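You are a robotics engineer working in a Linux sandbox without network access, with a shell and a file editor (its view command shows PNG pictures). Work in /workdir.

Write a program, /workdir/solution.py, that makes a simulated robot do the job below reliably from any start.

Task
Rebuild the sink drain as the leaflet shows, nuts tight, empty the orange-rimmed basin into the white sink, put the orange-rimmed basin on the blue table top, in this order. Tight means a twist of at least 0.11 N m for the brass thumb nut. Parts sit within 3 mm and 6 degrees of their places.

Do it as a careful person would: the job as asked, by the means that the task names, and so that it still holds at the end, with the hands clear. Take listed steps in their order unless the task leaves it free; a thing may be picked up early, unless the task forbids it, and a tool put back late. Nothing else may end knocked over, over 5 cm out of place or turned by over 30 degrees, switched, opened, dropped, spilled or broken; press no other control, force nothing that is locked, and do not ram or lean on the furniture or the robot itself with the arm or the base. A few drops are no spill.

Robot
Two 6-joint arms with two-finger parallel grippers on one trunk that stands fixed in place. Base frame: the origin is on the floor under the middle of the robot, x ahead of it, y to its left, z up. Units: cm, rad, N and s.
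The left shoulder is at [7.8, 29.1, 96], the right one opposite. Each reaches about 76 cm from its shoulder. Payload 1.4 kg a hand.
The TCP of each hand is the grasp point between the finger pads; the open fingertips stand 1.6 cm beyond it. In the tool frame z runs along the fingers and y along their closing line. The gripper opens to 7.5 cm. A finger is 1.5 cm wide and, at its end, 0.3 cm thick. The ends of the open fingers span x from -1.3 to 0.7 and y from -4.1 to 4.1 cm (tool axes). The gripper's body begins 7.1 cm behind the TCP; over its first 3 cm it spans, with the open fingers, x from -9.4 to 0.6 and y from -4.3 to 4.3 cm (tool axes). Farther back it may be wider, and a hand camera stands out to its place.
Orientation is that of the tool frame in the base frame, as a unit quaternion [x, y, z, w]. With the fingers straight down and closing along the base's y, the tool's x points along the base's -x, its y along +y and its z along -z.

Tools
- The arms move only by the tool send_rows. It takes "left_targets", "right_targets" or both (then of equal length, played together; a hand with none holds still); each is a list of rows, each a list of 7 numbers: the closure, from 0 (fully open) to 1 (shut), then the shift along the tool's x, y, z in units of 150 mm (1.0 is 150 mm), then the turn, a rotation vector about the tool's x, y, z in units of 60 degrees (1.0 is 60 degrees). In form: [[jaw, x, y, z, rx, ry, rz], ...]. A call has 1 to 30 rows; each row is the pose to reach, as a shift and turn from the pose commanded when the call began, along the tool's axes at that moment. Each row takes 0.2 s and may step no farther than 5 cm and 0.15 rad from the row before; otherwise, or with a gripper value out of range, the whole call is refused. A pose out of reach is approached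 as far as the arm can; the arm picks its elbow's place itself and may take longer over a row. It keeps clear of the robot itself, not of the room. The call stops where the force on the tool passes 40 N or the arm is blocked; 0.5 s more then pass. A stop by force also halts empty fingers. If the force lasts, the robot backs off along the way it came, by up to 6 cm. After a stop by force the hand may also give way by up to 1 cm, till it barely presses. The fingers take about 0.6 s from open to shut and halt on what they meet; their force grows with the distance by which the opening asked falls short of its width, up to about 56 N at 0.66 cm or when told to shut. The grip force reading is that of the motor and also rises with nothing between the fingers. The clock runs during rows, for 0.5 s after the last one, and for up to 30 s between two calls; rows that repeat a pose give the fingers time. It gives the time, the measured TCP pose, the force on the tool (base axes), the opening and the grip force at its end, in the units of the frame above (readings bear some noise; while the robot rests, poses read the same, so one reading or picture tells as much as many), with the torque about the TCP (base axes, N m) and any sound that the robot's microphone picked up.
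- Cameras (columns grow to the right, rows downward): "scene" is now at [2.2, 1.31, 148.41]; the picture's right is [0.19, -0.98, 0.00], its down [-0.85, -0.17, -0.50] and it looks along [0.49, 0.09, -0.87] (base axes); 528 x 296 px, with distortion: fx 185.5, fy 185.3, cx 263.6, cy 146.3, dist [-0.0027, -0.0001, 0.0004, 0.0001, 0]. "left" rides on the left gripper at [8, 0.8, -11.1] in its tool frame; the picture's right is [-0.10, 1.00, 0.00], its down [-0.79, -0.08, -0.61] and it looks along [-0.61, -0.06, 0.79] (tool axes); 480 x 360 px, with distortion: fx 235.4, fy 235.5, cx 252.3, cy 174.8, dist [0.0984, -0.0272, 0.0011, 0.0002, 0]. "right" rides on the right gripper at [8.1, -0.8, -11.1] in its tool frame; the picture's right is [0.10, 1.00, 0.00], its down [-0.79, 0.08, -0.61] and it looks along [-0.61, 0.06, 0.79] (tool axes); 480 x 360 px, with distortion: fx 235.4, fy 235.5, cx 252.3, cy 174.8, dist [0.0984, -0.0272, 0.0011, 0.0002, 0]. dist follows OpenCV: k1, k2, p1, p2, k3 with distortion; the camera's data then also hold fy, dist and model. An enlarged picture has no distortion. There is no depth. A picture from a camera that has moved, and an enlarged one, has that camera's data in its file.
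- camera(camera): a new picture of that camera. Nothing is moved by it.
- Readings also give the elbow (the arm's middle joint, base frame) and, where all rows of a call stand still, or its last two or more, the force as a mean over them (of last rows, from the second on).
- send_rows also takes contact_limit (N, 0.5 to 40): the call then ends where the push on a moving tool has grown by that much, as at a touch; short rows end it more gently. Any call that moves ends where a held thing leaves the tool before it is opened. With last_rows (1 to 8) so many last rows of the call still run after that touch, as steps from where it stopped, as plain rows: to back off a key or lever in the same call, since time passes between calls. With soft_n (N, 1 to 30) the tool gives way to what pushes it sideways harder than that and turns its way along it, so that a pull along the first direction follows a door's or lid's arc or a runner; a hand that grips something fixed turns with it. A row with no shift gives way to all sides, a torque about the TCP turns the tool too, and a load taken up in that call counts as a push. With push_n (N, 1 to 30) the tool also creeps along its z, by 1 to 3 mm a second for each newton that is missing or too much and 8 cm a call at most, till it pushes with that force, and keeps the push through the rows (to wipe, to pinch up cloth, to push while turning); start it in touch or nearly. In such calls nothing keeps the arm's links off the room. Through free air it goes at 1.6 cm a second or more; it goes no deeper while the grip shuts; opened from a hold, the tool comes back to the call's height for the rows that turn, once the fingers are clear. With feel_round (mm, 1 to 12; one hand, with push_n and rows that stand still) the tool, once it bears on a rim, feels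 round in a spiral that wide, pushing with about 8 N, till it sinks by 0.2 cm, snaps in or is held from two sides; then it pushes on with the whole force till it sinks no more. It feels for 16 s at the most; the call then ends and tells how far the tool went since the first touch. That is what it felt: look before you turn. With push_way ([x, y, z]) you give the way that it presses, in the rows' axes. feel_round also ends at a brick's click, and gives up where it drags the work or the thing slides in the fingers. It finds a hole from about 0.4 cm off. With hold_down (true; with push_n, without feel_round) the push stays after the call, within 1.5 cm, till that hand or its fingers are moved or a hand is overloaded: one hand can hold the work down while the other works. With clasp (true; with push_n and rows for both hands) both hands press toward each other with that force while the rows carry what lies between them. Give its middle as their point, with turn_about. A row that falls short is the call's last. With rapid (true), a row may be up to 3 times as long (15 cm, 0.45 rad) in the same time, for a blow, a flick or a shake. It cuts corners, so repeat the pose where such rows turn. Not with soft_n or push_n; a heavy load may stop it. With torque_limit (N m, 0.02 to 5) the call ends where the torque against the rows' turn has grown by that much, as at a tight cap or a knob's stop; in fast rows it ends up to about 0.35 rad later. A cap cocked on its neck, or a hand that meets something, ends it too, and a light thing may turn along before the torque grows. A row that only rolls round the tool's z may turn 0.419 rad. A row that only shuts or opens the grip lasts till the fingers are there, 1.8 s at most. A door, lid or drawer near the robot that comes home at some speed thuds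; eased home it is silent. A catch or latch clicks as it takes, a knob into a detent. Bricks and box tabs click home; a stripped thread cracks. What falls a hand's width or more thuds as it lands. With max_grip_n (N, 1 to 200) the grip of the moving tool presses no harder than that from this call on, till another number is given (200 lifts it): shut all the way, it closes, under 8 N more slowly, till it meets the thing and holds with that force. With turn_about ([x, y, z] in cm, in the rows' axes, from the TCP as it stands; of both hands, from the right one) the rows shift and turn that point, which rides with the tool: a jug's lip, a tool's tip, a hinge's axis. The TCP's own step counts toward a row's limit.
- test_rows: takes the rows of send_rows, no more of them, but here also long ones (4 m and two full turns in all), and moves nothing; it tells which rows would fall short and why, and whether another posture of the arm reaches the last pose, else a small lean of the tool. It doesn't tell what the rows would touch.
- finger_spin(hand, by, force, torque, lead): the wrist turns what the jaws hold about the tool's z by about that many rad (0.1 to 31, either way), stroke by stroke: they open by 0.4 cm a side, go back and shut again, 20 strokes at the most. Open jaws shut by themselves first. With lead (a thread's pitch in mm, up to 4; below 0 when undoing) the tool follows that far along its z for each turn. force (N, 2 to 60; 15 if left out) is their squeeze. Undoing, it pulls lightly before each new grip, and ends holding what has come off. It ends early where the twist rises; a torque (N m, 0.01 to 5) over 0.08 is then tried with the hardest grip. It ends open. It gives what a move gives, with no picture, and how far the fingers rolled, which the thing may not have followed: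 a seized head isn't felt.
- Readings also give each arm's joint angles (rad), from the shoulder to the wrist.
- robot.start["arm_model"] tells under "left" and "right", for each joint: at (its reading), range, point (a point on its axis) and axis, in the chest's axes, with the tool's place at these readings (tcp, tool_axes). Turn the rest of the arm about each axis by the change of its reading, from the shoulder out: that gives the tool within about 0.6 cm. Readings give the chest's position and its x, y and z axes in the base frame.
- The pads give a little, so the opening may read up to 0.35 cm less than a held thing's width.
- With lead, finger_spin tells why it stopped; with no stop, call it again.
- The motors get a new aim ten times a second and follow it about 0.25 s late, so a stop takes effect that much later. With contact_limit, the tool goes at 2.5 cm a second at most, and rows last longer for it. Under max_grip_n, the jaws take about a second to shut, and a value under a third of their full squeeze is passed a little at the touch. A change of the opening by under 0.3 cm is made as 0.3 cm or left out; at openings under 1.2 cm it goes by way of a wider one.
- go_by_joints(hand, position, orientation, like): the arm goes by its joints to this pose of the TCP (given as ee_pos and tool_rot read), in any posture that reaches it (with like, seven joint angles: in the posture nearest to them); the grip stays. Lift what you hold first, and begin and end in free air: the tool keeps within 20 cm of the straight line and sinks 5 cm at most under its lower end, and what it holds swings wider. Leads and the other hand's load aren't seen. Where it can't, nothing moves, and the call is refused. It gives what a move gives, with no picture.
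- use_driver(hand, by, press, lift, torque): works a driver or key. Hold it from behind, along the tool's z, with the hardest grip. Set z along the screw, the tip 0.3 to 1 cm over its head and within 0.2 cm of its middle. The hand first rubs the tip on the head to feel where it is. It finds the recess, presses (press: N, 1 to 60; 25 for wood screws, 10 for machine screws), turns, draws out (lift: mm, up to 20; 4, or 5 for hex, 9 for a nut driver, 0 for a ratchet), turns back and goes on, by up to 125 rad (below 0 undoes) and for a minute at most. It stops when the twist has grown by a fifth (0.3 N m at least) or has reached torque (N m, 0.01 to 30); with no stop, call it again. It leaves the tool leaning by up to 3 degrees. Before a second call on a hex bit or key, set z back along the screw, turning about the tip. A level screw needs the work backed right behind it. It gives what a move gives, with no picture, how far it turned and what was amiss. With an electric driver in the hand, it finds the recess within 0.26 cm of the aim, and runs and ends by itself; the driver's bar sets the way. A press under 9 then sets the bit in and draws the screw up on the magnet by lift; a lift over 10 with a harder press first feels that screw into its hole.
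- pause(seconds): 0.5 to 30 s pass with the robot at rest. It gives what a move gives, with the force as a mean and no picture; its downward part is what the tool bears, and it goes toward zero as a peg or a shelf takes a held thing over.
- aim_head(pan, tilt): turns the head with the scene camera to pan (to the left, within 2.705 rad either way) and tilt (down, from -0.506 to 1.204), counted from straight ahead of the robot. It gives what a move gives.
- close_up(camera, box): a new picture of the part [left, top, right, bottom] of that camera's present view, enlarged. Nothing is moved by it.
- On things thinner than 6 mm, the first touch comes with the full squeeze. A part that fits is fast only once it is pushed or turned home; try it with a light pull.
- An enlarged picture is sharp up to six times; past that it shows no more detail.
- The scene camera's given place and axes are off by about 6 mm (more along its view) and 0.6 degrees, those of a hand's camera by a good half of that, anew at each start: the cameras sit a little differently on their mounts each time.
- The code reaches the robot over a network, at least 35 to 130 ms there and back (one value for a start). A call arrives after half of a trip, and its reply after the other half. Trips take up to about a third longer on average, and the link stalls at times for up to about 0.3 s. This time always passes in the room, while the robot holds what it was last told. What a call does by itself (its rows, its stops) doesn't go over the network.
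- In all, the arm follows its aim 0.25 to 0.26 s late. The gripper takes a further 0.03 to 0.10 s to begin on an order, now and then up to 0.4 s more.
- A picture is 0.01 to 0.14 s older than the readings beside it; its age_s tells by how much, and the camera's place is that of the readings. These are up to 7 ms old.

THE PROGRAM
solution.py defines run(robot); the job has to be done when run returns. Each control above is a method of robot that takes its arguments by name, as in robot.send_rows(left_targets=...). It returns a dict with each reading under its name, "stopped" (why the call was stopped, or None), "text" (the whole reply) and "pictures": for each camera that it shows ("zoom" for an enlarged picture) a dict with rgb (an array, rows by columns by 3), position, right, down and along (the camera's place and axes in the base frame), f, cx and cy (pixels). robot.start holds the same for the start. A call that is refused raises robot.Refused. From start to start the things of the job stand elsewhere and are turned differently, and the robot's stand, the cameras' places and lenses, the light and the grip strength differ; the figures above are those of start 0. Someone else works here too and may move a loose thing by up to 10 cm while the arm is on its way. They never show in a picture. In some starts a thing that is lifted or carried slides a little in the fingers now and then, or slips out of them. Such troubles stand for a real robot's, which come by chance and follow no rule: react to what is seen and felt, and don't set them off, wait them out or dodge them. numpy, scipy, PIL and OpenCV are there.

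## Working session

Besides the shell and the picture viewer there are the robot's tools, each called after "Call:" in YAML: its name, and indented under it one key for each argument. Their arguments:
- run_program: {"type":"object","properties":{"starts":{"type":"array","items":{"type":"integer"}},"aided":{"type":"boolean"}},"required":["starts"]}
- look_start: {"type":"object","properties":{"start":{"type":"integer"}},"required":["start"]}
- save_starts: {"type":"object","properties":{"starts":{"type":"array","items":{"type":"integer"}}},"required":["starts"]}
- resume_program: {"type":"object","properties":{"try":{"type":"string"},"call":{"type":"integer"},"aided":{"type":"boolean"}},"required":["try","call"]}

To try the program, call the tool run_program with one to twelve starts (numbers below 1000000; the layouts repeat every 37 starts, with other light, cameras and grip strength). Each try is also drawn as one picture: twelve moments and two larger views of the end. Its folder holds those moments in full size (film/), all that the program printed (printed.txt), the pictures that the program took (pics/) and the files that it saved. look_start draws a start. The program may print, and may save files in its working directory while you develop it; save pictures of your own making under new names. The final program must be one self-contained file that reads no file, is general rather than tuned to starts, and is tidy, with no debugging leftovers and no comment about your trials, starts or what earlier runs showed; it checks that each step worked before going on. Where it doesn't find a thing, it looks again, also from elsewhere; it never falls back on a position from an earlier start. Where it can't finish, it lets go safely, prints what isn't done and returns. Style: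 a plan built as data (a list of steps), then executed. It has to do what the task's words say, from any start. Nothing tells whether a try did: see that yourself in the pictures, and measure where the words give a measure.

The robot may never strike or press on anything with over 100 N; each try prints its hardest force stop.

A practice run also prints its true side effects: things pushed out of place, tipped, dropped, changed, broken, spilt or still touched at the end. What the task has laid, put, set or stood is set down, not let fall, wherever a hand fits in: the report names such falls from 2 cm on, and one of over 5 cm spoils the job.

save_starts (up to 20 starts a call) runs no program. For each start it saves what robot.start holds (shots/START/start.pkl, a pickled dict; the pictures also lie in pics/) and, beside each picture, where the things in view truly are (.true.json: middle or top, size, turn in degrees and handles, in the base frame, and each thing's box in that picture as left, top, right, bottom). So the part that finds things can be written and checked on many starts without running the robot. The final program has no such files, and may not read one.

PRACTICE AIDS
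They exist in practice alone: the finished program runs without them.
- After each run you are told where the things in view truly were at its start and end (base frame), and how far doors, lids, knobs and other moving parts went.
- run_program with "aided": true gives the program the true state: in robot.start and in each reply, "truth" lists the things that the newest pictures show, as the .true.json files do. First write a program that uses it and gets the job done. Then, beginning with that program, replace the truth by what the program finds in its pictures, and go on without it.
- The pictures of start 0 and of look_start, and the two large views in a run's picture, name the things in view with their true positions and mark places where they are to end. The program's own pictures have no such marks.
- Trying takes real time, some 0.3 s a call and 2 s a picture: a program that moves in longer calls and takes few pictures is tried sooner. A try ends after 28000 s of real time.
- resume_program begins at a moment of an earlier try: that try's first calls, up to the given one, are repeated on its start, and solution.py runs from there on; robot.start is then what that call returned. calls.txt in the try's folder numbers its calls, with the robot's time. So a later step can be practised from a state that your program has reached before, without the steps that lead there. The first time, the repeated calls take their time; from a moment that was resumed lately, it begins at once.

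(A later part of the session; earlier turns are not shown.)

```bash
cd /workdir/dev; cat src/a_base.py src/b_vision.py
```

```text
"""Rebuild a sink drain from its loose parts, then empty a basin into the sink.

Lengths are in cm and angles in rad, in the robot's base frame.  The arms do not stand where they
are read to, so each is first calibrated on the drain with its own camera, and every grip and fit
is aimed by matching the known circles of the parts to the edges in that camera's pictures.
"""
from dataclasses import dataclass

import cv2
import numpy as np
from scipy.optimize import least_squares
from scipy.spatial import ConvexHull
from scipy.spatial.transform import Rotation

# ------------------------------------------------------------------ the workplace

TABLE_Z = 74.0
RIM_Z = 74.4
FLOOR_Z = 67.0                          # of the sink, level with the drain's flange
SINK_INNER = np.array([19.3, 15.2])     # half sizes about the drain
SINK_OUTER = np.array([21.3, 17.2])
TABLE_FROM = np.array([-24.0, -64.0])   # the top's corners, from the drain
TABLE_TO = np.array([46.0, 64.0])
LEAFLET_X = 22.5                        # its foot, from the drain
FLANGE_RADIUS = 5.6
STUD_RADIUS = 3.9                       # of the circle on which the two studs stand
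STUD_TOP = 1.35
UP = np.array([0.0, 0.0, 1.0])


class Trouble(Exception):
    """A step did not work out."""


# ------------------------------------------------------------------ geometry

def rot_x(a):
    c, s = np.cos(a), np.sin(a)
    return np.array([[1, 0, 0], [0, c, -s], [0, s, c]])


def rot_y(a):
    c, s = np.cos(a), np.sin(a)
    return np.array([[c, 0, s], [0, 1, 0], [-s, 0, c]])


def rot_z(a):
    c, s = np.cos(a), np.sin(a)
    return np.array([[c, -s, 0], [s, c, 0], [0, 0, 1]])


def turn(vector):
    return cv2.Rodrigues(np.asarray(vector, float))[0]


def turn_of(matrix):
    return Rotation.from_matrix(matrix).as_rotvec()


def norm(v):
    return float(np.linalg.norm(v))


def unit(v):
    return np.asarray(v, float) / np.linalg.norm(v, axis=-1, keepdims=True)


def wrap(angle, period=2 * np.pi):
    return (angle + period / 2) % period - period / 2


def ramp(x, zero, one):
    return np.clip((x - zero) / (one - zero), 0, 1)


def swing(a, b):
    """The smallest rotation that takes direction a to direction b."""
    axis = np.cross(a, b)
    return turn(axis / max(norm(axis), 1e-12) * np.arctan2(norm(axis), a @ b))


def circle(radius, z=0.0, n=48):
    a = np.arange(n) * 2 * np.pi / n
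    return np.c_[radius * np.cos(a), radius * np.sin(a), np.full(n, z)]


class Pose:
    """A place p and axes R."""

    def __init__(self, p=(0, 0, 0), R=None):
        self.p = np.array(p, float)
        self.R = np.eye(3) if R is None else np.array(R, float)

    def __matmul__(self, other):
        return Pose(self.p + self.R @ other.p, self.R @ other.R)

    def __call__(self, points):
        return np.asarray(points, float) @ self.R.T + self.p

    def inverse(self):
        return Pose(-self.R.T @ self.p, self.R.T)

    def shifted(self, by):
        return Pose(self.p + by, self.R)

    def turned(self, R, about):
        return Pose(about + R @ (self.p - about), R @ self.R)

    def towards(self, other, share):
        return Pose(self.p + share * (other.p - self.p), turn(share * turn_of(other.R @ self.R.T)) @ self.R)

    @property
    def axis(self):
        return self.R[:, 2]

    @property
    def tilt(self):
        return float(np.arccos(np.clip(self.R[2, 2], -1, 1)))


# ------------------------------------------------------------------ kinematics

SIDE = {"left": 1, "right": -1}
JOINT_LOW = np.array([-2.583, -1.536, 0.035, -1.536, 0.035, -2.059])
JOINT_HIGH = np.array([3.019, 2.059, 3.054, 1.536, 3.107, 2.059])
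SHOULDER_OUT = 2.0
UPPER_ARM = 26.4
FOREARM = np.array([24.5, 0.0, 6.0])
WRIST_LINK = 7.4
WRIST_TO_TCP = np.array([-4.4, 0.0, -16.63])
FINGERS_DOWN = np.diag([-1.0, 1.0, -1.0])
STRAIGHT_ELBOW = np.arctan2(FOREARM[2], FOREARM[0])


def arm_root(side):
    return np.array([6.0, 30.0 * side, 96.0])


def chain(side, q):
    """The joints' places and axes, and the tool's pose, at joint angles q."""
    R = rot_z(-side * q[0])
    points = [arm_root(side)]
    points.append(points[-1] + SHOULDER_OUT * R[:, 0])
    points.append(points[-1] + R @ rot_y(q[1]) @ (UPPER_ARM * UP))
    points.append(points[-1] + R @ rot_y(q[1] + q[2] - np.pi / 2) @ FOREARM)
    axes = [-side * UP, R[:, 1], R[:, 1], R[:, 1]]
    R = R @ rot_y(q[1] + q[2] + q[3] - np.pi)
    points += [points[-1] - WRIST_LINK * R[:, 2]] * 2
    axes.append(side * R[:, 0])
    R = R @ rot_x(side * (q[4] - np.pi / 2))
    axes.append(side * R[:, 2])
    R = R @ rot_z(side * q[5])
    return np.array(points), np.array(axes), Pose(points[-1] + R @ WRIST_TO_TCP, R @ FINGERS_DOWN)


def forward(side, q):
    return chain(side, q)[2]


def inverse(side, pose):
    """The joint angles that give the tool this pose, or None."""
    R = pose.R @ FINGERS_DOWN
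    wrist = pose.p - R @ WRIST_TO_TCP - arm_root(side)
    heading = np.arctan2(wrist[1], wrist[0])
    R = rot_z(-heading) @ R
    pitch, roll, spin = np.arctan2(R[0, 2], R[2, 2]), np.arcsin(np.clip(-R[1, 2], -1, 1)), np.arctan2(R[1, 0], R[1, 1])
    out = np.hypot(wrist[0], wrist[1]) - SHOULDER_OUT + WRIST_LINK * np.sin(pitch)
    up = wrist[2] + WRIST_LINK * np.cos(pitch)
    fore = norm(FOREARM)
    cosine = (out ** 2 + up ** 2 - UPPER_ARM ** 2 - fore ** 2) / (2 * UPPER_ARM * fore)
    if abs(cosine) > 1:
        return None
    bend = np.arccos(cosine)
    shoulder = np.arctan2(out, up) - np.arctan2(fore * np.sin(bend), UPPER_ARM + fore * cosine)
    elbow = bend + STRAIGHT_ELBOW
    return np.array([-side * heading, shoulder, elbow, pitch + np.pi - shoulder - elbow,
                     side * roll + np.pi / 2, side * spin])


def joint_room(q):
    """How far the joints are from their ends and the elbow from being straight."""
    if q is None:
        return -1.0
    return float(min((q - JOINT_LOW).min(), (JOINT_HIGH - q).min(), 0.5 * (q[2] - STRAIGHT_ELBOW - 0.15)))


def weight_moments(side, q):
    """Roughly what the arm's own weight loads each joint with, in N m."""
    points, axes, tool = chain(side, q)
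    places = np.array([points[1], (points[1] + points[2]) / 2, (points[2] + points[3]) / 2, points[3], points[4],
                       (2 * points[4] + tool.p) / 3])
    masses = np.array([0.0, 1.4, 1.0, 0.45, 0.4, 0.8])
    beyond = np.cumsum(masses[::-1])[::-1]
    lever = np.cumsum((masses[:, None] * places)[::-1], 0)[::-1] - beyond[:, None] * points
    return 0.098 * (lever[:, 0] * axes[:, 1] - lever[:, 1] * axes[:, 0])


def hand_axes(heading, lean):
    """Fingers down, closing across the heading, their tips leaning along it."""
    return rot_z(heading) @ rot_y(-lean) @ FINGERS_DOWN


def heading_of(pose):
    return float(np.arctan2(-pose.R[0, 1], pose.R[1, 1]))


# ------------------------------------------------------------------ the gripper's shape

FULL_GAP = 7.5
TIP = np.array([0.0, 0.0, 1.6])         # middle of the fingers' ends, in the tool frame
FINGER_SECTIONS = [(1.6, -0.65, 0.7, 0.3), (0.1, -2.05, 0.71, 0.5), (-0.9, -2.95, 0.72, 0.72),
                   (-3.4, -5.3, 0.78, 1.6), (-6.7, -9.5, 0.85, 2.4)]        # z, x from, x to, thickness


def finger_corners(gap, which):
    return np.array([[x, which * (gap / 2 + t), z] for z, x0, x1, thick in FINGER_SECTIONS
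                     for x in (x0, x1) for t in (0, thick)])


def hand_solids(gap):
    """The fingers and the gripper's body as convex solids: rows of planes, in the tool frame."""
    body = [[x, y, z] for x in (-9.6, 0.9) for y in (-6.5, 6.5) for z in (-6.7, -16.0)]
    solids = [np.array(body)]
    for which in (-1, 1):
        corners = finger_corners(gap, which)
        solids += [corners[:12], corners[8:]]
    return [ConvexHull(s).equations for s in solids]


def hidden_by(solids, eye, points):
    """Which points are hidden from the eye by one of the convex solids."""
    hidden = np.zeros(len(points), bool)
    for planes in solids:
        start = planes[:, :3] @ eye + planes[:, 3] - 0.04
        slope = (points - eye) @ planes[:, :3].T
        reach = -start / np.where(np.abs(slope) < 1e-9, 1e-9, slope)
        enter = np.where(slope < 0, reach, -np.inf).max(1)
        leave = np.where(slope >= 0, reach, np.inf).min(1)
        hidden |= (enter < leave) & (enter < 1) & (leave > 0)
    return hidden


def hand_points(gap):
    """Points on the outside of the fingers, the gripper's body and the camera, in the tool frame."""
    points = []
    for which in (-1, 1):
        corners = finger_corners(gap, which).reshape(-1, 4, 3)
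        points += [a + share * (b - a) for a, b in zip(corners, corners[1:]) for share in (0, 0.33, 0.67)]
    points.append([[x, y, z] for x in (-9.6, -4.4, 0.9) for y in (-6.5, -3, 0, 3, 6.5) for z in (-6.7, -9.5)])
    points.append([[8 + x, y, -11.1 + z] for x, z in ((1.9, 0), (-1.9, 0), (0, 1.9)) for y in (-2.1, 0, 2.1)])
    return np.vstack(points)


# ------------------------------------------------------------------ pictures

class View:
    """A picture with its camera's pose and lens."""

    def __init__(self, picture, white=None):
        self.raw = cv2.GaussianBlur(picture["rgb"].astype(np.float32), (0, 0), 0.9)
        self.height, self.width = self.raw.shape[:2]
        axes = np.array([picture["right"], picture["down"], picture["along"]], float).T
        self.read = Pose(picture["position"], Rotation.from_matrix(axes).as_matrix())
        self.camera = self.read
        self.focal = np.array([picture["f"], picture.get("fy", picture["f"])], float)
        self.middle = np.array([picture["cx"], picture["cy"]], float)
        self.distortion = np.array(picture.get("dist", np.zeros(5)), float)
        self.joints = self.tool = self.solids = None
        self.balance(np.full(3, 170.0) if white is None else white)

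    def balance(self, white):
        self.image = ((self.raw + 3) / white).astype(np.float32)

    def pixels(self, points):
        inside = (np.asarray(points, float) - self.camera.p) @ self.camera.R
        depth = np.maximum(inside[..., 2], 1e-3)
        x, y = inside[..., 0] / depth, inside[..., 1] / depth
        r = np.minimum(x * x + y * y, 2.5)
        k1, k2, p1, p2, k3 = self.distortion
        grow = 1 + r * (k1 + r * (k2 + r * k3))
        return np.stack([x * grow + 2 * p1 * x * y + p2 * (r + 2 * x * x),
                         y * grow + 2 * p2 * x * y + p1 * (r + 2 * y * y)], -1) * self.focal + self.middle

    def rays(self, pixels):
        pixels = np.asarray(pixels, float)
        plain = ((pixels - self.middle) / self.focal).reshape(-1, 1, 2)
        if self.distortion.any():
            plain = cv2.undistortPoints(plain, np.eye(3), self.distortion)
        rays = np.c_[plain.reshape(-1, 2), np.ones(len(plain))] @ self.camera.R.T
        return rays.reshape(pixels.shape[:-1] + (3,))

    def on_level(self, pixels, z):
        rays = self.rays(pixels)
        return self.camera.p + rays * ((z - self.camera.p[2]) / np.minimum(rays[..., 2:], -1e-3))

    def colours(self, pixels):
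        grid = np.asarray(pixels, np.float32)
        flat = grid if grid.ndim == 3 else grid.reshape(1, -1, 2)
        found = cv2.remap(self.image, flat[..., 0], flat[..., 1], cv2.INTER_LINEAR, borderMode=cv2.BORDER_REPLICATE)
        return found.reshape(grid.shape[:-1] + (3,))

    def within(self, pixels, border=2):
        u, v = pixels[..., 0], pixels[..., 1]
        return (u >= border) & (v >= border) & (u < self.width - 1 - border) & (v < self.height - 1 - border)

    def sees(self, points):
        """Which points lie in the picture, and not behind the camera's own hand."""
        seen = self.within(self.pixels(points))
        if self.solids is not None:
            to_tool = self.tool.inverse()
            seen &= ~hidden_by(self.solids, to_tool(self.camera.p), to_tool(points))
        return seen

    def scale(self, point):
        """Pixels for each cm at that point."""
        return self.focal[0] / max(1.0, (point - self.camera.p) @ self.camera.axis)

    def box_round(self, points, zoom=6.0):
        """The box to enlarge to have these points in it."""
        pixels = self.pixels(points)
        size = np.array([self.width, self.height], float)
        low, high = np.clip(pixels.min(0), 0, size), np.clip(pixels.max(0), 0, size)
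        half = size / 2 * np.clip(((high - low) / size).max(), 1 / zoom, 1)
        middle = np.clip((low + high) / 2, half, size - half)
        return [float(x) for x in np.r_[middle - half, middle + half]]


def hue(colours):
    """Redness and blueness against green, and brightness, of white-balanced colours."""
    red, green, blue = colours[..., 0], colours[..., 1], colours[..., 2]
    return np.log(red / green), np.log(blue / green), (red + green + blue) / 3


def looks_like(kind, colours):
    """From 0 to 1, how well the colours suit that kind of thing."""
    red, blue, bright = hue(colours)
    if kind == "cup":
        return ramp(red, -0.33, -0.55) * ramp(blue, 0.25, 0.1)
    if kind == "funnel":
        return ramp(blue, 0.3, 0.45)
    if kind == "sieve":
        return ramp(blue, -0.35, -0.6) * ramp(red, 0.6, 0.45)
    if kind == "nut":
        return ramp(blue, -0.12, -0.3) * ramp(red, 0.6, 0.45)
    if kind in ("ball", "basin"):
        return ramp(red, 0.3, 0.55)
    if kind == "grate":
        return ramp(blue, -0.02, -0.07) * ramp(blue, -0.45, -0.3) * ramp(bright, 0.25, 0.4) * ramp(np.abs(red), 0.2, 0.12)
    if kind == "ring":
        return ramp(bright, 0.34, 0.22) * ramp(np.abs(red), 0.35, 0.22) * ramp(np.abs(blue), 0.35, 0.22)
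    return ramp(np.abs(red), 0.22, 0.14) * ramp(np.abs(blue), 0.22, 0.14)


# ------------------------------------------------------------------ fitting round things to a picture

@dataclass(frozen=True)
class Rim:
    """A circle of a thing; its own surface lies inside (1) or outside (-1) of it."""
    radius: float
    z: float
    solid: int = 1
    arc: str = "all"        # or the half "near" to or "far" from the camera, or where it is the "outline"


RIMS = {
    "cup": [Rim(2.2, 4.0), Rim(1.9, 4.0, -1)],
    "ball": [],
    "ring": [Rim(2.8, 0.2, 1, "near"), Rim(2.75, 0.72, 1, "far"), Rim(2.35, 0.72, -1, "near"),
             Rim(2.3, 0.2, -1, "far")],
    "funnel": [Rim(2.8, 3.4), Rim(2.15, 3.4, -1), Rim(2.8, 2.6, 1, "near")],
    "sieve": [Rim(2.8, 1.5), Rim(1.72, 1.5, -1), Rim(2.8, 0.95, 1, "near")],
    "grate": [Rim(4.7, 0.2, 1, "far"), Rim(4.7, 0.0, 1, "near")],
    "nut": [Rim(0.83, 1.4), Rim(0.26, 1.4, -1), Rim(0.83, 0.0, 1, "near")],
    "drain": [Rim(FLANGE_RADIUS, 0.0)],
}
BALL_RADIUS = 1.1


@dataclass
class Fit:
    pose: Pose
    support: float          # the share of the visible outline at which an edge was found
    seen: float             # the share of the outline that is visible
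    weight: np.ndarray      # what the edges tell of place and tilt, as an information matrix
    error: float

    def good(self, support=0.6, seen=0.3):
        return self.support >= support and self.seen >= seen


def outline(kind, pose, eye, rims=None):
    """Points of the thing's edges, tangents and directions into its surface, in its own frame."""
    eye = pose.inverse()(eye)
    if kind == "ball":
        sight = eye - BALL_RADIUS * UP
        ring = circle(1.0) @ swing(UP, unit(sight)).T
        sine = BALL_RADIUS / norm(sight)
        points = BALL_RADIUS * (UP + ring * np.sqrt(1 - sine ** 2) + unit(sight) * sine)
        return points, np.cross(unit(sight), ring), -ring
    points, tangents, inward = [], [], []
    for rim in rims or RIMS[kind]:
        out = circle(1.0, n=int(np.clip(24 + 16 * rim.radius, 24, 120)))
        facing = out @ eye - rim.radius
        out = out[{"all": np.ones(len(out), bool), "near": facing > 0.5, "far": facing < -0.5}[rim.arc]]
        points.append(out * rim.radius + rim.z * UP)
        tangents.append(np.cross(UP, out))
        inward.append(-rim.solid * out)
    return np.vstack(points), np.vstack(tangents), np.vstack(inward)


def edge_strengths(view, kind, pixels, normals, reach):
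    """Along each outward normal: how much each place looks like the thing's edge, and the gradient."""
    steps = np.arange(-reach - 2.5, reach + 2.6, 0.5)
    places = pixels[:, None] + normals[:, None] * steps[None, :, None]
    colours = view.colours(places)
    inner, outer = colours[:, :-10], colours[:, 10:]
    gradient = np.linalg.norm(colours[:, 6:-4] - colours[:, 4:-6], axis=-1)
    contrast = gradient / (np.linalg.norm(inner + outer, axis=-1) / 2 + 0.15)
    strength = np.tanh(contrast / 0.04) * looks_like(kind, inner) * view.within(places[:, 5:-5])
    ratio = outer.sum(-1) / inner.sum(-1)
    if kind == "drain":
        strength *= ramp(ratio, 1.06, 1.18) * ramp(ratio, 3.0, 2.3) * looks_like(kind, outer)
    elif kind == "ring":
        strength *= ramp(ratio, 1.15, 1.5)
    elif kind == "ball":
        strength *= 1 - 0.9 * looks_like(kind, outer)
    peak = np.zeros(gradient.shape, bool)
    peak[:, 1:-1] = (gradient[:, 1:-1] >= gradient[:, :-2]) & (gradient[:, 1:-1] > gradient[:, 2:])
    before, after = np.roll(gradient, 1, 1), np.roll(gradient, -1, 1)
    fine = 0.25 * np.clip((before - after) / np.minimum(before - 2 * gradient + after, -1e-9), -1, 1)
    return strength * peak, steps[5:-5] + fine


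def fit(view, kind, guess, spread, tilt=0.02, rims=None, mask=None):
    """Find the pose of a round thing near a guess; spread and tilt say how far off that may be."""
    sigma = np.r_[np.broadcast_to(spread, 3), tilt, tilt]
    dice = np.random.default_rng(0)
    state = np.zeros(5)

    def posed(x):
        return Pose(guess.p + x[:3], turn(guess.R @ [x[3], x[4], 0]) @ guess.R)

    first = float(np.clip(2.5 * sigma[:3].max() * view.scale(guess.p), 4, 40))
    result = Fit(guess, 0.0, 0.0, np.zeros((5, 5)), np.inf)
    for stage, reach in enumerate((first, max(4.0, first / 3), 3.0, 2.0)):
        pose = posed(state)
        points, tangents, inward = outline(kind, pose, view.camera.p, rims)
        seen = view.sees(pose(points))
        if mask is not None:
            seen &= mask(pose(points))
        if seen.sum() < 8:
            return result
        points, tangents, inward = points[seen], tangents[seen], inward[seen]
        pixels = view.pixels(pose(points))
        normals = unit(view.pixels(pose(points + 0.01 * tangents)) - pixels)[:, ::-1] * [1, -1]
        normals *= -np.sign(((view.pixels(pose(points + 0.01 * inward)) - pixels) * normals).sum(1))[:, None]
        slope = np.stack([((view.pixels(posed(state + 1e-3 * e)(points)) - pixels) * normals).sum(1)
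                          for e in np.eye(5)], 1) * 1e3 * sigma
        strength, offset = edge_strengths(view, kind, pixels, normals, np.ceil(reach))
        rows, columns = np.nonzero(strength > 0.15)
        if len(rows) < 6:
            return result
        prior, step = state / sigma, np.zeros(5)
        if stage < 2:
            odds = strength[rows, columns] ** 2
            picks = dice.choice(len(rows), (600, 4), p=odds / odds.sum())
            a, b = slope[rows[picks]], offset[rows[picks], columns[picks]]
            steps = np.linalg.solve(a.transpose(0, 2, 1) @ a + 0.3 * np.eye(5),
                                    a.transpose(0, 2, 1) @ b[..., None] - 0.3 * prior[:, None])[..., 0]
            steps[0] = 0
            near = np.max([np.roll(strength, k, 1) * np.exp(-(k / 4.0) ** 2) for k in range(-6, 7)], 0)
            index = np.round(2 * (steps @ slope.T + np.ceil(reach))).astype(int)
            inside = (index >= 0) & (index < near.shape[1])
            score = (near[np.arange(len(near)), np.clip(index, 0, near.shape[1] - 1)] * inside).sum(1)
            step = steps[np.argmax(score - 0.7 * ((steps + prior) ** 2).sum(1))]
        for width in (2.0, 1.5, 1.0, 1.0, 0.8):
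            pull = strength * np.exp(-0.5 * ((offset - (slope @ step)[:, None]) / width) ** 2)
            best = pull.argmax(1)
            weight, wanted = pull[np.arange(len(pull)), best], offset[np.arange(len(pull)), best]
            information = slope.T @ (slope * weight[:, None])
            step = np.linalg.solve(information + np.eye(5), slope.T @ (weight * wanted) - prior)
        state = state + step * sigma
    miss = np.abs(wanted - slope @ step)
    found = (weight > 0.15) & (miss < 1.2)
    return Fit(posed(state), float(found.mean()), float(seen.mean()), information / np.outer(sigma, sigma),
               float(np.median(miss[found])) if found.any() else np.inf)


def blobs(view, mask, z):
    """For each patch of a mask: its middle on the level z, its area and its hull's area in cm^2."""
    count, labels, stats, _ = cv2.connectedComponentsWithStats(mask.astype(np.uint8))
    found = []
    for k in range(1, count):
        if stats[k, cv2.CC_STAT_AREA] < 6:
            continue
        left, top, width, height = stats[k, :4]
        patch = np.argwhere(labels[top:top + height, left:left + width] == k)[:, ::-1] + [left, top]
        moments = cv2.moments(cv2.convexHull(patch.astype(np.int32)))
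        if moments["m00"] < 2:
            continue
        middle = np.array([moments["m10"], moments["m01"]]) / moments["m00"]
        if view.rays(middle)[2] > -0.05:
            continue
        place = view.on_level(middle, z)
        squares = view.scale(place) ** 2 / (unit(place - view.camera.p) @ view.camera.axis)
        found.append((place, len(patch) / squares, max(moments["m00"], len(patch)) / squares))
    return found


def finger_end(view, expected):
    """The pixel at which a dark finger ends against a brighter ground, or None."""
    scale, start = view.scale(expected), view.pixels(expected)
    along = unit(start - view.pixels(expected - view.tool.axis))
    across = np.array([-along[1], along[0]])
    a, b = np.meshgrid(np.arange(-1.4, 1.4, 0.01), np.arange(-1.6, 1.2, 0.01))
    places = start + scale * (a[..., None] * across + b[..., None] * along)
    bright = hue(view.colours(places))[2]
    dark, ground = np.percentile(bright[:40], 8), np.median(bright[-40:])
    count, labels = cv2.connectedComponents((bright < (dark + ground) / 2).astype(np.uint8))
    sizes = np.bincount(labels[0], minlength=count)[1:]
    if ground < 1.5 * dark or not sizes.any():
        return None
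    finger = labels == 1 + sizes.argmax()
    end = np.nonzero(finger.sum(1) >= 12)[0].max()
    neck = finger[max(0, end - 16):max(1, end - 6)]
    if end > len(finger) - 5 or not 12 < neck.sum(1).mean() < 60:
        return None
    return start + scale * (a[0][np.nonzero(neck)[1]].mean() * across + b[end, 0] * along)


def find_flange(view, around, reach):
    """The middle of a dark disc on the sink's white floor, and that white; None if there is none."""
    step = 0.4
    x, y = np.meshgrid(*[np.arange(-reach - 9, reach + 9, step)] * 2, indexing="ij")
    places = np.stack([x + around[0], y + around[1], np.full(x.shape, FLOOR_Z)], -1)
    seen = view.sees(places.reshape(-1, 3)).reshape(x.shape).astype(np.float32)
    colours = view.colours(view.pixels(places))
    red, blue, bright = hue(colours)
    level = (np.log(bright) - 2 * np.maximum(0, blue - red - 0.25)).astype(np.float32)
    u, v = np.meshgrid(*[np.arange(-21, 22) * step] * 2, indexing="ij")
    radius, angle = np.hypot(u, v), np.arctan2(v, u)

    def mean(where):
        kernel = (where / where.sum()).astype(np.float32)
        share = cv2.filter2D(seen, -1, kernel, borderType=cv2.BORDER_CONSTANT)
        return cv2.filter2D(level * seen, -1, kernel, borderType=cv2.BORDER_CONSTANT) / (share + 1e-6), share

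    contrasts = []
    for k in range(8):
        sector = np.abs(wrap(angle - k * np.pi / 4)) < np.pi / 8
        (inner, inner_seen), (outer, outer_seen) = (mean(sector & (radius > low) & (radius < high))
                                                    for low, high in ((3.8, 5.4), (6.0, 7.6)))
        contrasts.append(np.where(np.minimum(inner_seen, outer_seen) > 0.4, np.minimum(outer - inner, 0.5), 0))
    score = np.sort(contrasts, 0)[1:].mean(0) * (np.maximum(np.abs(x), np.abs(y)) <= reach)
    best = np.unravel_index(score.argmax(), score.shape)
    if score[best] < 0.2:
        return None
    distance = np.linalg.norm(places - places[best], axis=-1)
    floor = view.pixels(places[(distance > 6.5) & (distance < 9) & (seen > 0)]).round().astype(int)
    whites = view.raw[floor[:, 1], floor[:, 0]] + 3
    return places[best], whites[whites.sum(1) >= np.median(whites.sum(1))].mean(0)
```

```bash
cd /workdir/dev; cat src/c_hand.py src/d_site.py dbg.py t5.py
```

```text
# ------------------------------------------------------------------ an arm with its hand and camera

class Hand:
    """Moves one arm in true coordinates, and learns how these differ from its readings."""

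    # joint zeros, shift of the whole arm, give under weight, camera's shift and turn
    SPREAD = np.r_[0.03, 0.03, 0.03, 0.06, 0.06, 0.08, [2.0] * 3, 0.002, 0.003, 0.01, 0.01, [0.4] * 3, [0.006] * 3]

    def __init__(self, link, name):
        self.link, self.name, self.side = link, name, SIDE[name]
        self.errors = np.zeros(len(self.SPREAD))
        self.mount = self.reading().inverse() @ View(link.first["pictures"][name]).read
        self.white = None
        self.sightings = []
        self.tip_in_camera = None
        self.command = self.reading()
        self.lag = np.zeros(6)
        self.closure = float(np.clip(1 - self.gap / FULL_GAP, 0, 1))
        self.goal = self.pose()

    # ---- readings and the model

    def reading(self):
        last = self.link.last
        return Pose(last[self.name + "_ee_pos"], Rotation.from_quat(last[self.name + "_tool_rot"]).as_matrix())

    @property
    def gap(self):
        return float(self.link.last[self.name + "_finger_gap"])

    @property
    def grip_force(self):
        return float(self.link.last[self.name + "_grasp_force"])

    @property
    def force(self):
        return np.array(self.link.last[self.name + "_force"], float)

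    def joints(self):
        return np.delete(np.array(self.link.last[self.name + "_joint angles"], float), 2)

    def joints_at(self, reading):
        """Joint angles for a pose near the present one, also where the elbow is nearly straight."""
        q = self.joints()
        for _ in range(4):
            points, axes, pose = chain(self.side, q)
            jacobian = np.vstack([np.cross(axes, pose.p - points).T, 20 * axes.T])
            miss = np.r_[reading.p - pose.p, 20 * turn_of(reading.R @ pose.R.T)]
            q = q + np.linalg.solve(jacobian.T @ jacobian + 0.01 * np.eye(6), jacobian.T @ miss)
        return q

    def joint_errors(self, moments, errors):
        return errors[:6] + np.r_[0, errors[9:13] * moments[1:5], 0]

    def true_pose(self, q, errors=None, moments=None):
        errors = self.errors if errors is None else errors
        moments = weight_moments(self.side, q) if moments is None else moments
        return forward(self.side, q + self.joint_errors(moments, errors)).shifted(errors[6:9])

    def true_mount(self, errors=None):
        errors = self.errors if errors is None else errors
        return Pose(self.mount.p + errors[13:16], turn(errors[16:19]) @ self.mount.R)

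    def pose(self):
        return self.true_pose(self.joints_at(self.reading()))

    def joints_for(self, pose):
        q = inverse(self.side, pose.shifted(-self.errors[6:9]))
        return None if q is None else q - self.joint_errors(weight_moments(self.side, q), self.errors)

    def room(self, pose):
        return joint_room(self.joints_for(pose))

    def bearing(self, point):
        """The heading from the arm's root to a point."""
        return float(np.arctan2(point[1] - 30.0 * self.side, point[0] - 6.0))

    # ---- pictures and calibration

    def look(self, around=None, zoom=4.0):
        """A picture of the hand's camera; enlarged round some points, if given."""
        if around is None:
            view = View(self.link.picture(self.name), self.white)
        else:
            whole = View(self.link.first["pictures"][self.name])
            whole.camera = self.pose() @ self.true_mount()
            view = View(self.link.picture(self.name, whole.box_round(around, zoom)), self.white)
        view.joints = self.joints_at(view.read @ self.mount.inverse())
        view.solids = hand_solids(self.gap)
        self.place(view)
        return view

    def place(self, view):
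        view.tool = self.true_pose(view.joints)
        view.camera = view.tool @ self.true_mount()

    def find_tips(self):
        """Measure where the fingers' ends are for the camera, from two openings.  True if these agree."""
        seen = []
        for gap in (2.0, FULL_GAP):
            self.set_gap(gap, rows=5)
            view = self.look(self.pose()([[0.7, y, z] for y in (-4.8, 4.8) for z in (3.5, -1.0)]))
            for which in (-1, 1):
                end = finger_end(view, view.tool([0.65, which * (self.gap / 2 + 0.15), 1.55]))
                if end is None:
                    return False
                seen.append((which, self.gap, (end - view.middle) / view.focal))

        def misses(x):
            ends = np.array([x[:3] + self.mount.R.T @ [0.65, which * (gap / 2 + x[3]), -0.05]
                             for which, gap, _ in seen])
            slant = np.array([[0, which * gap / 2 * x[4]] for which, gap, _ in seen])
            return np.r_[(ends[:, :2] + slant - ends[:, 2:] * [ray for *_, ray in seen]).ravel(), (x[3] - 0.15) * 0.3]

        found = least_squares(misses, np.r_[self.mount.inverse()(TIP), 0.15, 0.0])
        if np.abs(found.fun).max() > 0.04 or norm(self.mount(found.x[:3]) - TIP) > 1.6:
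            return False
        self.tip_in_camera = found.x[:3]
        return True

    def note(self, view, found, z, is_drain):
        """Keep a sighting of an upright thing that stands on the level z."""
        unmodelled = np.diag([0.12, 0.12, 0.12, 0.006, 0.006]) ** 2
        covariance = np.linalg.inv(found.weight / 4 + np.diag([1e-3, 1e-3, 1e-3, 1.0, 1.0])) + unmodelled
        used = [0, 1, 2, 3, 4] if is_drain else [2, 3, 4]
        whiten = np.linalg.inv(np.linalg.cholesky(covariance[np.ix_(used, used)]))
        self.sightings.append((view.joints, weight_moments(self.side, view.joints),
                               view.camera.inverse() @ found.pose, z, used, whiten))

    def calibrate(self, drain):
        """Fit the arm's errors to all sightings so far."""
        home = inverse(self.side, Pose([35.0, 15.0 * self.side, 85.0], FINGERS_DOWN))
        home_moments, home_place = weight_moments(self.side, home), forward(self.side, home).p

        def misses(x):
            errors = x * self.SPREAD
            mount = self.true_mount(errors)
            out = [x, (self.true_pose(home, errors, home_moments).p - home_place) / 0.8]
            if self.tip_in_camera is not None:
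                out.append((mount(self.tip_in_camera) - TIP) / 0.01)
            for q, moments, seen, z, used, whiten in self.sightings:
                thing = self.true_pose(q, errors, moments) @ mount @ seen
                miss = np.r_[thing.p - [drain[0], drain[1], z], -thing.axis[1], thing.axis[0]]
                out.append(whiten @ miss[used])
            return np.concatenate(out)

        self.errors = least_squares(misses, self.errors / self.SPREAD, loss="soft_l1", f_scale=2.0,
                                    max_nfev=15).x * self.SPREAD
        self.goal = self.pose()

    # ---- moving

    def send(self, readings, **options):
        """Send poses, given as they should read, to the arm.  True if none was cut short."""
        for first in range(0, len(readings), 30):
            start, rows = self.command, []
            for wanted in readings[first:first + 30]:
                self.command = Pose(wanted.p + self.lag[:3], turn(self.lag[3:]) @ wanted.R)
                step = start.inverse() @ self.command
                rows.append([self.closure] + [float(x) for x in np.r_[step.p / 15, turn_of(step.R) * 3 / np.pi]])
            reply = self.link.call("send_rows", **{self.name + "_targets": rows}, **options)
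            if reply["stopped"] or "out of reach" in reply["text"]:
                self.resume()
                return False
        return True

    def resume(self):
        """After the robot has moved the arm by itself, count from where it is."""
        self.command, self.lag, self.goal = self.reading(), np.zeros(6), self.pose()

    def aimed_at(self):
        return Pose(self.command.p - self.lag[:3], turn(-self.lag[3:]) @ self.command.R)

    def reading_for(self, pose):
        q = self.joints_for(pose)
        if q is None:
            raise Trouble("a pose is out of the %s arm's reach" % self.name)
        return forward(self.side, q)

    def follow(self, poses, speed=12.0, rest=0, **options):
        """Go through true poses on straight lines, at speed cm/s."""
        readings, last = [], self.aimed_at()
        for pose in poses:
            wanted = self.reading_for(pose)
            count = int(max(norm(wanted.p - last.p) / (0.2 * speed),
                            norm(turn_of(wanted.R @ last.R.T)) / min(0.12, 0.015 * speed))) + 1
            readings += [last.towards(wanted, (k + 1) / count) for k in range(count)]
            last = wanted
        self.goal = poses[-1]
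        return self.send(readings + [last] * rest, **options)

    def move(self, pose, speed=12.0, rest=0, **options):
        return self.follow([pose], speed, rest, **options)

    def sweep(self, pose, lowest, speed=16.0):
        """Go to a pose by the joints, the fingers' ends staying above a height on the way."""
        start, end = self.joints_at(self.aimed_at()), self.joints_for(pose)
        if joint_room(end) < -0.05:
            raise Trouble("a pose is out of the %s arm's reach" % self.name)
        count = int(max(np.abs(end - start).max() / 0.08, norm(pose.p - self.goal.p) / 2.5)) + 1
        poses = []
        for k in range(1, count):
            on_way = self.true_pose(start + (end - start) * k / count)
            raised = on_way.shifted(UP * max(0.0, lowest - on_way(TIP)[2]))
            poses.append(raised if self.room(raised) > -0.05 else on_way)
        return self.follow(poses + [pose], speed)

    def settle(self, pose=None, within=0.06, tries=4, sideways=False):
        """Nudge the command until the readings say that the hand is at the pose."""
        if pose is not None:
            self.move(pose, 6.0, rest=1)
        wanted = self.reading_for(self.goal)
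        for attempt in range(tries + 1):
            now = self.reading()
            miss = np.r_[wanted.p - now.p, turn_of(wanted.R @ now.R.T)]
            if sideways:
                miss[2] = 0.0
            if attempt == tries or (norm(miss[:3]) < within and norm(miss[3:]) < 0.008 + 0.05 * within):
                return norm(miss[:3])
            self.lag += np.clip(0.8 * miss, [-1.5] * 3 + [-0.05] * 3, [1.5] * 3 + [0.05] * 3)
            if not self.send([wanted] * 2):
                return norm(miss[:3])

    def set_gap(self, gap, rows=3, **options):
        self.closure = float(np.clip(1 - gap / FULL_GAP, 0, 1))
        return self.send([self.aimed_at()] * rows, **options)


class Link:
    """The robot, with its latest readings."""

    def __init__(self, robot):
        self.robot, self.first, self.last = robot, robot.start, robot.start

    def call(self, control, **arguments):
        try:
            reply = getattr(self.robot, control)(**arguments)
        except self.robot.Refused as refusal:
            raise Trouble("%s was refused: %s" % (control, refusal)) from None
        if "left_ee_pos" in reply:
            self.last = reply
        return reply

    def picture(self, camera, box=None):
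        if box is None:
            return self.call("camera", camera=camera)["pictures"][camera]
        return self.call("close_up", camera=camera, box=box)["pictures"]["zoom"]


# ------------------------------------------------------------------ the robot at the sink

class Site:
    """The robot, and what it has learnt about where things are."""

    def __init__(self, robot):
        self.link = Link(robot)
        self.left, self.right = Hand(self.link, "left"), Hand(self.link, "right")
        self.drain = None
        self.white = None

    # ---- getting about

    def rise(self, hand, height=83.0):
        """Take the fingers' ends straight up to a height, drawing in if the arm is too short for that."""
        start = hand.goal
        climb = height - start(TIP)[2]
        if climb <= 0:
            return
        inward = -rot_z(hand.bearing(start.p))[:, 0]
        poses = []
        for share in np.linspace(0, 1, int(climb / 2) + 2)[1:]:
            raised = start.shifted(share * climb * UP)
            poses.append(next((raised.shifted(d * inward) for d in np.arange(0, 8, 0.25)
                               if hand.room(raised.shifted(d * inward)) > 0), raised))
        hand.follow(poses)

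    def park(self, hand):
        """Swing an arm aside, out of the head's view and the other arm's way."""
        heading = 1.15 * hand.side
        place = arm_root(hand.side) + 24 * rot_z(heading)[:, 0] + 2 * UP
        pose = Pose(place, hand_axes(heading, 0.0))
        if norm(hand.goal.p - place) > 3:
            self.rise(hand, 83.0 if hand is self.left else 90.0)
            hand.sweep(pose, 83.0 if hand is self.left else 92.0, speed=20.0)

    def travel(self, hand, pose, height=82.0):
        """Go to a pose by way of a height that clears the parts and the sink's rim."""
        if norm((pose.p - hand.goal.p)[:2]) < 3 and norm(turn_of(pose.R @ hand.goal.R.T)) < 0.3:
            return hand.move(pose)
        other = self.right if hand is self.left else self.left
        self.park(other)
        self.rise(hand, height)
        inward = -rot_z(hand.bearing(pose.p))[:, 0]
        raised = pose.shifted(UP * max(0.0, height - pose(TIP)[2]))
        above = next((raised.shifted(d * inward) for d in np.arange(0, 8, 0.25)
                      if hand.room(raised.shifted(d * inward)) > 0), pose)
        return hand.sweep(above, height) and hand.move(pose)

    # ---- the head's camera

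    def head_view(self, points=None):
        whole = View(self.link.picture("scene"), self.white)
        if points is None:
            return whole
        return View(self.link.picture("scene", whole.box_round(points)), self.white)

    def find_drain(self):
        """Find the drain with the head's camera, both arms being out of the way."""
        self.park(self.left)
        self.park(self.right)
        for pan, tilt in ((0.15, 1.0), (-0.2, 0.9), (0.5, 0.9)):
            self.link.call("aim_head", pan=pan, tilt=tilt)
            view = self.head_view([[x, y, FLOOR_Z] for x in (22, 68) for y in (-28, 24)])
            found = find_flange(view, (45.0, -2.0), 22.0)
            if found is not None:
                self.drain, self.white = found
                view.balance(self.white)
                flange = fit(view, "drain", Pose(self.drain), (0.6, 0.6, 0.02), 0.01)
                if flange.good():
                    self.drain = np.r_[flange.pose.p[:2], FLOOR_Z]
                    return
        raise Trouble("the drain was not found")

    # ---- calibration

    def view_pose(self, hand, point, heading, elevation, distance, above=0.25):
        """The hand's pose from which its camera sees a point, an angle above the picture's middle."""
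        sight = rot_z(heading) @ [np.cos(elevation), 0, -np.sin(elevation)]
        R = hand_axes(heading, np.pi / 2 - elevation + above - np.arccos(hand.mount.axis[2]))
        return Pose(point - distance * sight - R @ hand.mount.p, R)

    def calibrate(self, hand):
        """Look at the drain from several sides, and at the own fingers, to learn the arm's errors."""
        for turned, elevation, distance in ((0.0, 0.85, 28), (0.9, 0.95, 24), (-0.9, 0.95, 24), (0.0, 0.7, 19),
                                            (0.4, 0.7, 22), (-0.4, 0.8, 30)):
            choices = (self.view_pose(hand, self.drain, hand.bearing(self.drain) + turned * share,
                                      elevation - lower, distance + farther)
                       for share in (1, 0.75, 0.5, 0.25) for lower in (0, 0.1, 0.2) for farther in (0, 3, 6))
            pose = next((p for p in choices if hand.room(p) > 0.1 and self.sink_clearance(p, FULL_GAP) > 2.0), None)
            if pose is None:
                continue
            self.travel(hand, pose, 79.0)
            hand.move(pose, rest=2)
            rough = not hand.sightings
            view = hand.look(self.drain + circle(13.0 if rough else 7.5))
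            spot = find_flange(view, self.drain, 7.0 if rough else 4.0)
            if spot is None:
                continue
            if hand.white is None:
                hand.white = spot[1]
                view.balance(hand.white)
            flange = fit(view, "drain", Pose(spot[0]), 0.7, 0.05)
            flange = fit(view, "drain", flange.pose, 0.7, 0.05)
            if not flange.good(0.75, 0.5):
                continue
            if hand.tip_in_camera is None:
                hand.find_tips()
            hand.note(view, flange, FLOOR_Z, True)
            hand.calibrate(self.drain)
            if len(hand.sightings) >= 4 and hand.tip_in_camera is not None:
                return
        if len(hand.sightings) < 2 or hand.tip_in_camera is None:
            raise Trouble("the %s arm could not be calibrated" % hand.name)

    # ---- keeping clear

    def surface_z(self, points):
        """The height of the table, the sink's rim or its floor under points."""
        off = np.abs(np.asarray(points)[..., :2] - self.drain[:2])
        return np.where((off < SINK_INNER).all(-1), FLOOR_Z, np.where((off < SINK_OUTER).all(-1), RIM_Z, TABLE_Z))

    def sink_clearance(self, pose, gap):
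        """How far the hand keeps from the table, the sink and the leaflet."""
        points = pose(hand_points(gap))
        inside = (SINK_INNER - np.abs(points[:, :2] - self.drain[:2])).min(1)
        over = points[:, 2] - np.where(inside > -2.5, RIM_Z, TABLE_Z)
        clear = np.minimum(np.maximum(inside, over), points[:, 2] - FLOOR_Z)
        behind = self.drain[0] + LEAFLET_X + 0.3 * (points[:, 2] - TABLE_Z) - points[:, 0]
        return float(np.minimum(clear, behind).min())


# ================= development wrapper (not part of the final program)
import pickle, time, traceback, copy
np.set_printoptions(precision=2, suppress=True, linewidth=220)
CALLS, FITS, NPIC, CHECK = [], [], [3], {}
_call = Link.call
def call(self, control, **a):
    r = _call(self, control, **a)
    for p in r.get('pictures', {}).values():
        p['index'] = NPIC[0]; NPIC[0] += 1
    extra = [l for l in r['text'].split('\n') if not l.startswith(('left_', 'right_', 'chest', 'head', 'clock')) and 'joints allow' not in l] if 'left_ee_pos' in r else []
    CALLS.append((control, a, {k: v for k, v in r.items() if k not in ('pictures',)}))
    if extra: say('  >>', control, '; '.join(extra)[:260])
    return r
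Link.call = call
def clock(): return next((c[2]['clock'] for c in CALLS[::-1] if 'clock' in c[2]), 0)
LINES = []
def say(*a, loud=False):
    line = '[%d %.0fs p%d] ' % (len(CALLS), clock(), NPIC[0] - 1) + ' '.join(str(x) if not isinstance(x, float) else '%.2f' % x for x in a)
    LINES.append(line)
    if loud or LOUD: print(line)
LOUD = False
_vinit = View.__init__
def vinit(self, picture, white=None):
    _vinit(self, picture, white); self.index = picture.get('index')
View.__init__ = vinit
_bal = View.balance
def bal(self, white): _bal(self, white); self.white = white
View.balance = bal
def pack(x):
    if isinstance(x, Pose): return ('Pose', x.p, x.R)
    return x
def meta(view): return {k: pack(v) for k, v in view.__dict__.items() if k not in ('raw', 'image')}
_fit = fit
def fit(view, kind, guess, spread, tilt=0.02, rims=None, mask=None, **k):
    f = _fit(view, kind, guess, spread, tilt, rims, mask, **k)
    FITS.append(dict(view=meta(view), kind=kind, guess=pack(guess), spread=spread, tilt=tilt, rims=rims and [tuple(r.__dict__.values()) for r in rims], pose=pack(f.pose), support=f.support, seen=f.seen, error=f.error, call=len(CALLS)))
    LINES.append('      fit#%d p%s %s at %s d %s tilt %s sup %.2f seen %.2f err %.2f' % (len(FITS) - 1, view.index, kind, f.pose.p, f.pose.p - guess.p, np.degrees(f.pose.axis[:2]).round(1), f.support, f.seen, f.error))
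    return f
def truth(link):
    T = {}
    for t in CALLS[-1][2].get('truth', []) if CALLS else link.first.get('truth', []):
        n = t['name'].split()[-1]
        T[n + '2' if n in T else n] = t
    return T
def tr(link, n):
    t = truth(link).get(n)
    return None if t is None else (t['centre'], t['yaw'], t['tilt'])
def dump():
    pickle.dump(dict(calls=CALLS, fits=FITS, check=CHECK), open('log.pkl', 'wb'))
    open('lines.txt', 'w').write('\n'.join(LINES) + '\n')
def run(robot):
    try:
        s=Site(robot); T=truth(s.link)
        s.find_drain(); say('drain',s.drain,s.white,loud=True)
        for h in (s.right,s.left):
            s.calibrate(h); say(h.name,np.degrees(h.errors[:6]),h.errors[6:9],np.degrees(h.errors[9:13]),h.errors[13:16],np.degrees(h.errors[16:]),h.white,h.mount(h.tip_in_camera),loud=True)
        h=s.left
        for n in ('cup','funnel','grate','sieve','ring','nut','ball'):
            c=np.r_[T[n]['centre'][:2],74]
            for lean,turned in ((0.1,0.5),(0.35,0),(0.6,-0.4)):
                pose=Pose(c+UP*(T[n]['size'][2]+1.5),hand_axes(h.bearing(c)+turned,lean))@Pose(-TIP)
                if h.room(pose)<0.05: continue
                s.travel(h,pose); e=h.settle()
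                v=h.look(c+np.vstack([circle(T[n]['size'][0]/2+1.5),circle(T[n]['size'][0]/2+1.5,T[n]['size'][2])]))
                f=fit(v,n,Pose(c),0.5,0.02)
                say(n,lean,'settle',e,'d',f.pose.p-c,np.degrees(f.pose.axis[:2]),f.support,f.seen,f.error,loud=True)
        for lean,turned in ((0.3,0.6),(0.35,0),(0.5,-0.6),(0.5,0)):
            pose=Pose(s.drain+UP*4,hand_axes(h.bearing(s.drain)+turned,lean))@Pose(-TIP)
            if h.room(pose)<0.05: continue
            s.travel(h,pose); e=h.settle()
            v=h.look(s.drain+circle(7)); f=fit(v,'drain',Pose(s.drain),0.5,0.02)
            say('drain',lean,'settle',e,'d',f.pose.p-s.drain,np.degrees(f.pose.axis[:2]),f.support,f.seen,f.error,loud=True)
    except Exception: print(traceback.format_exc()[-900:])
    finally: dump()
```

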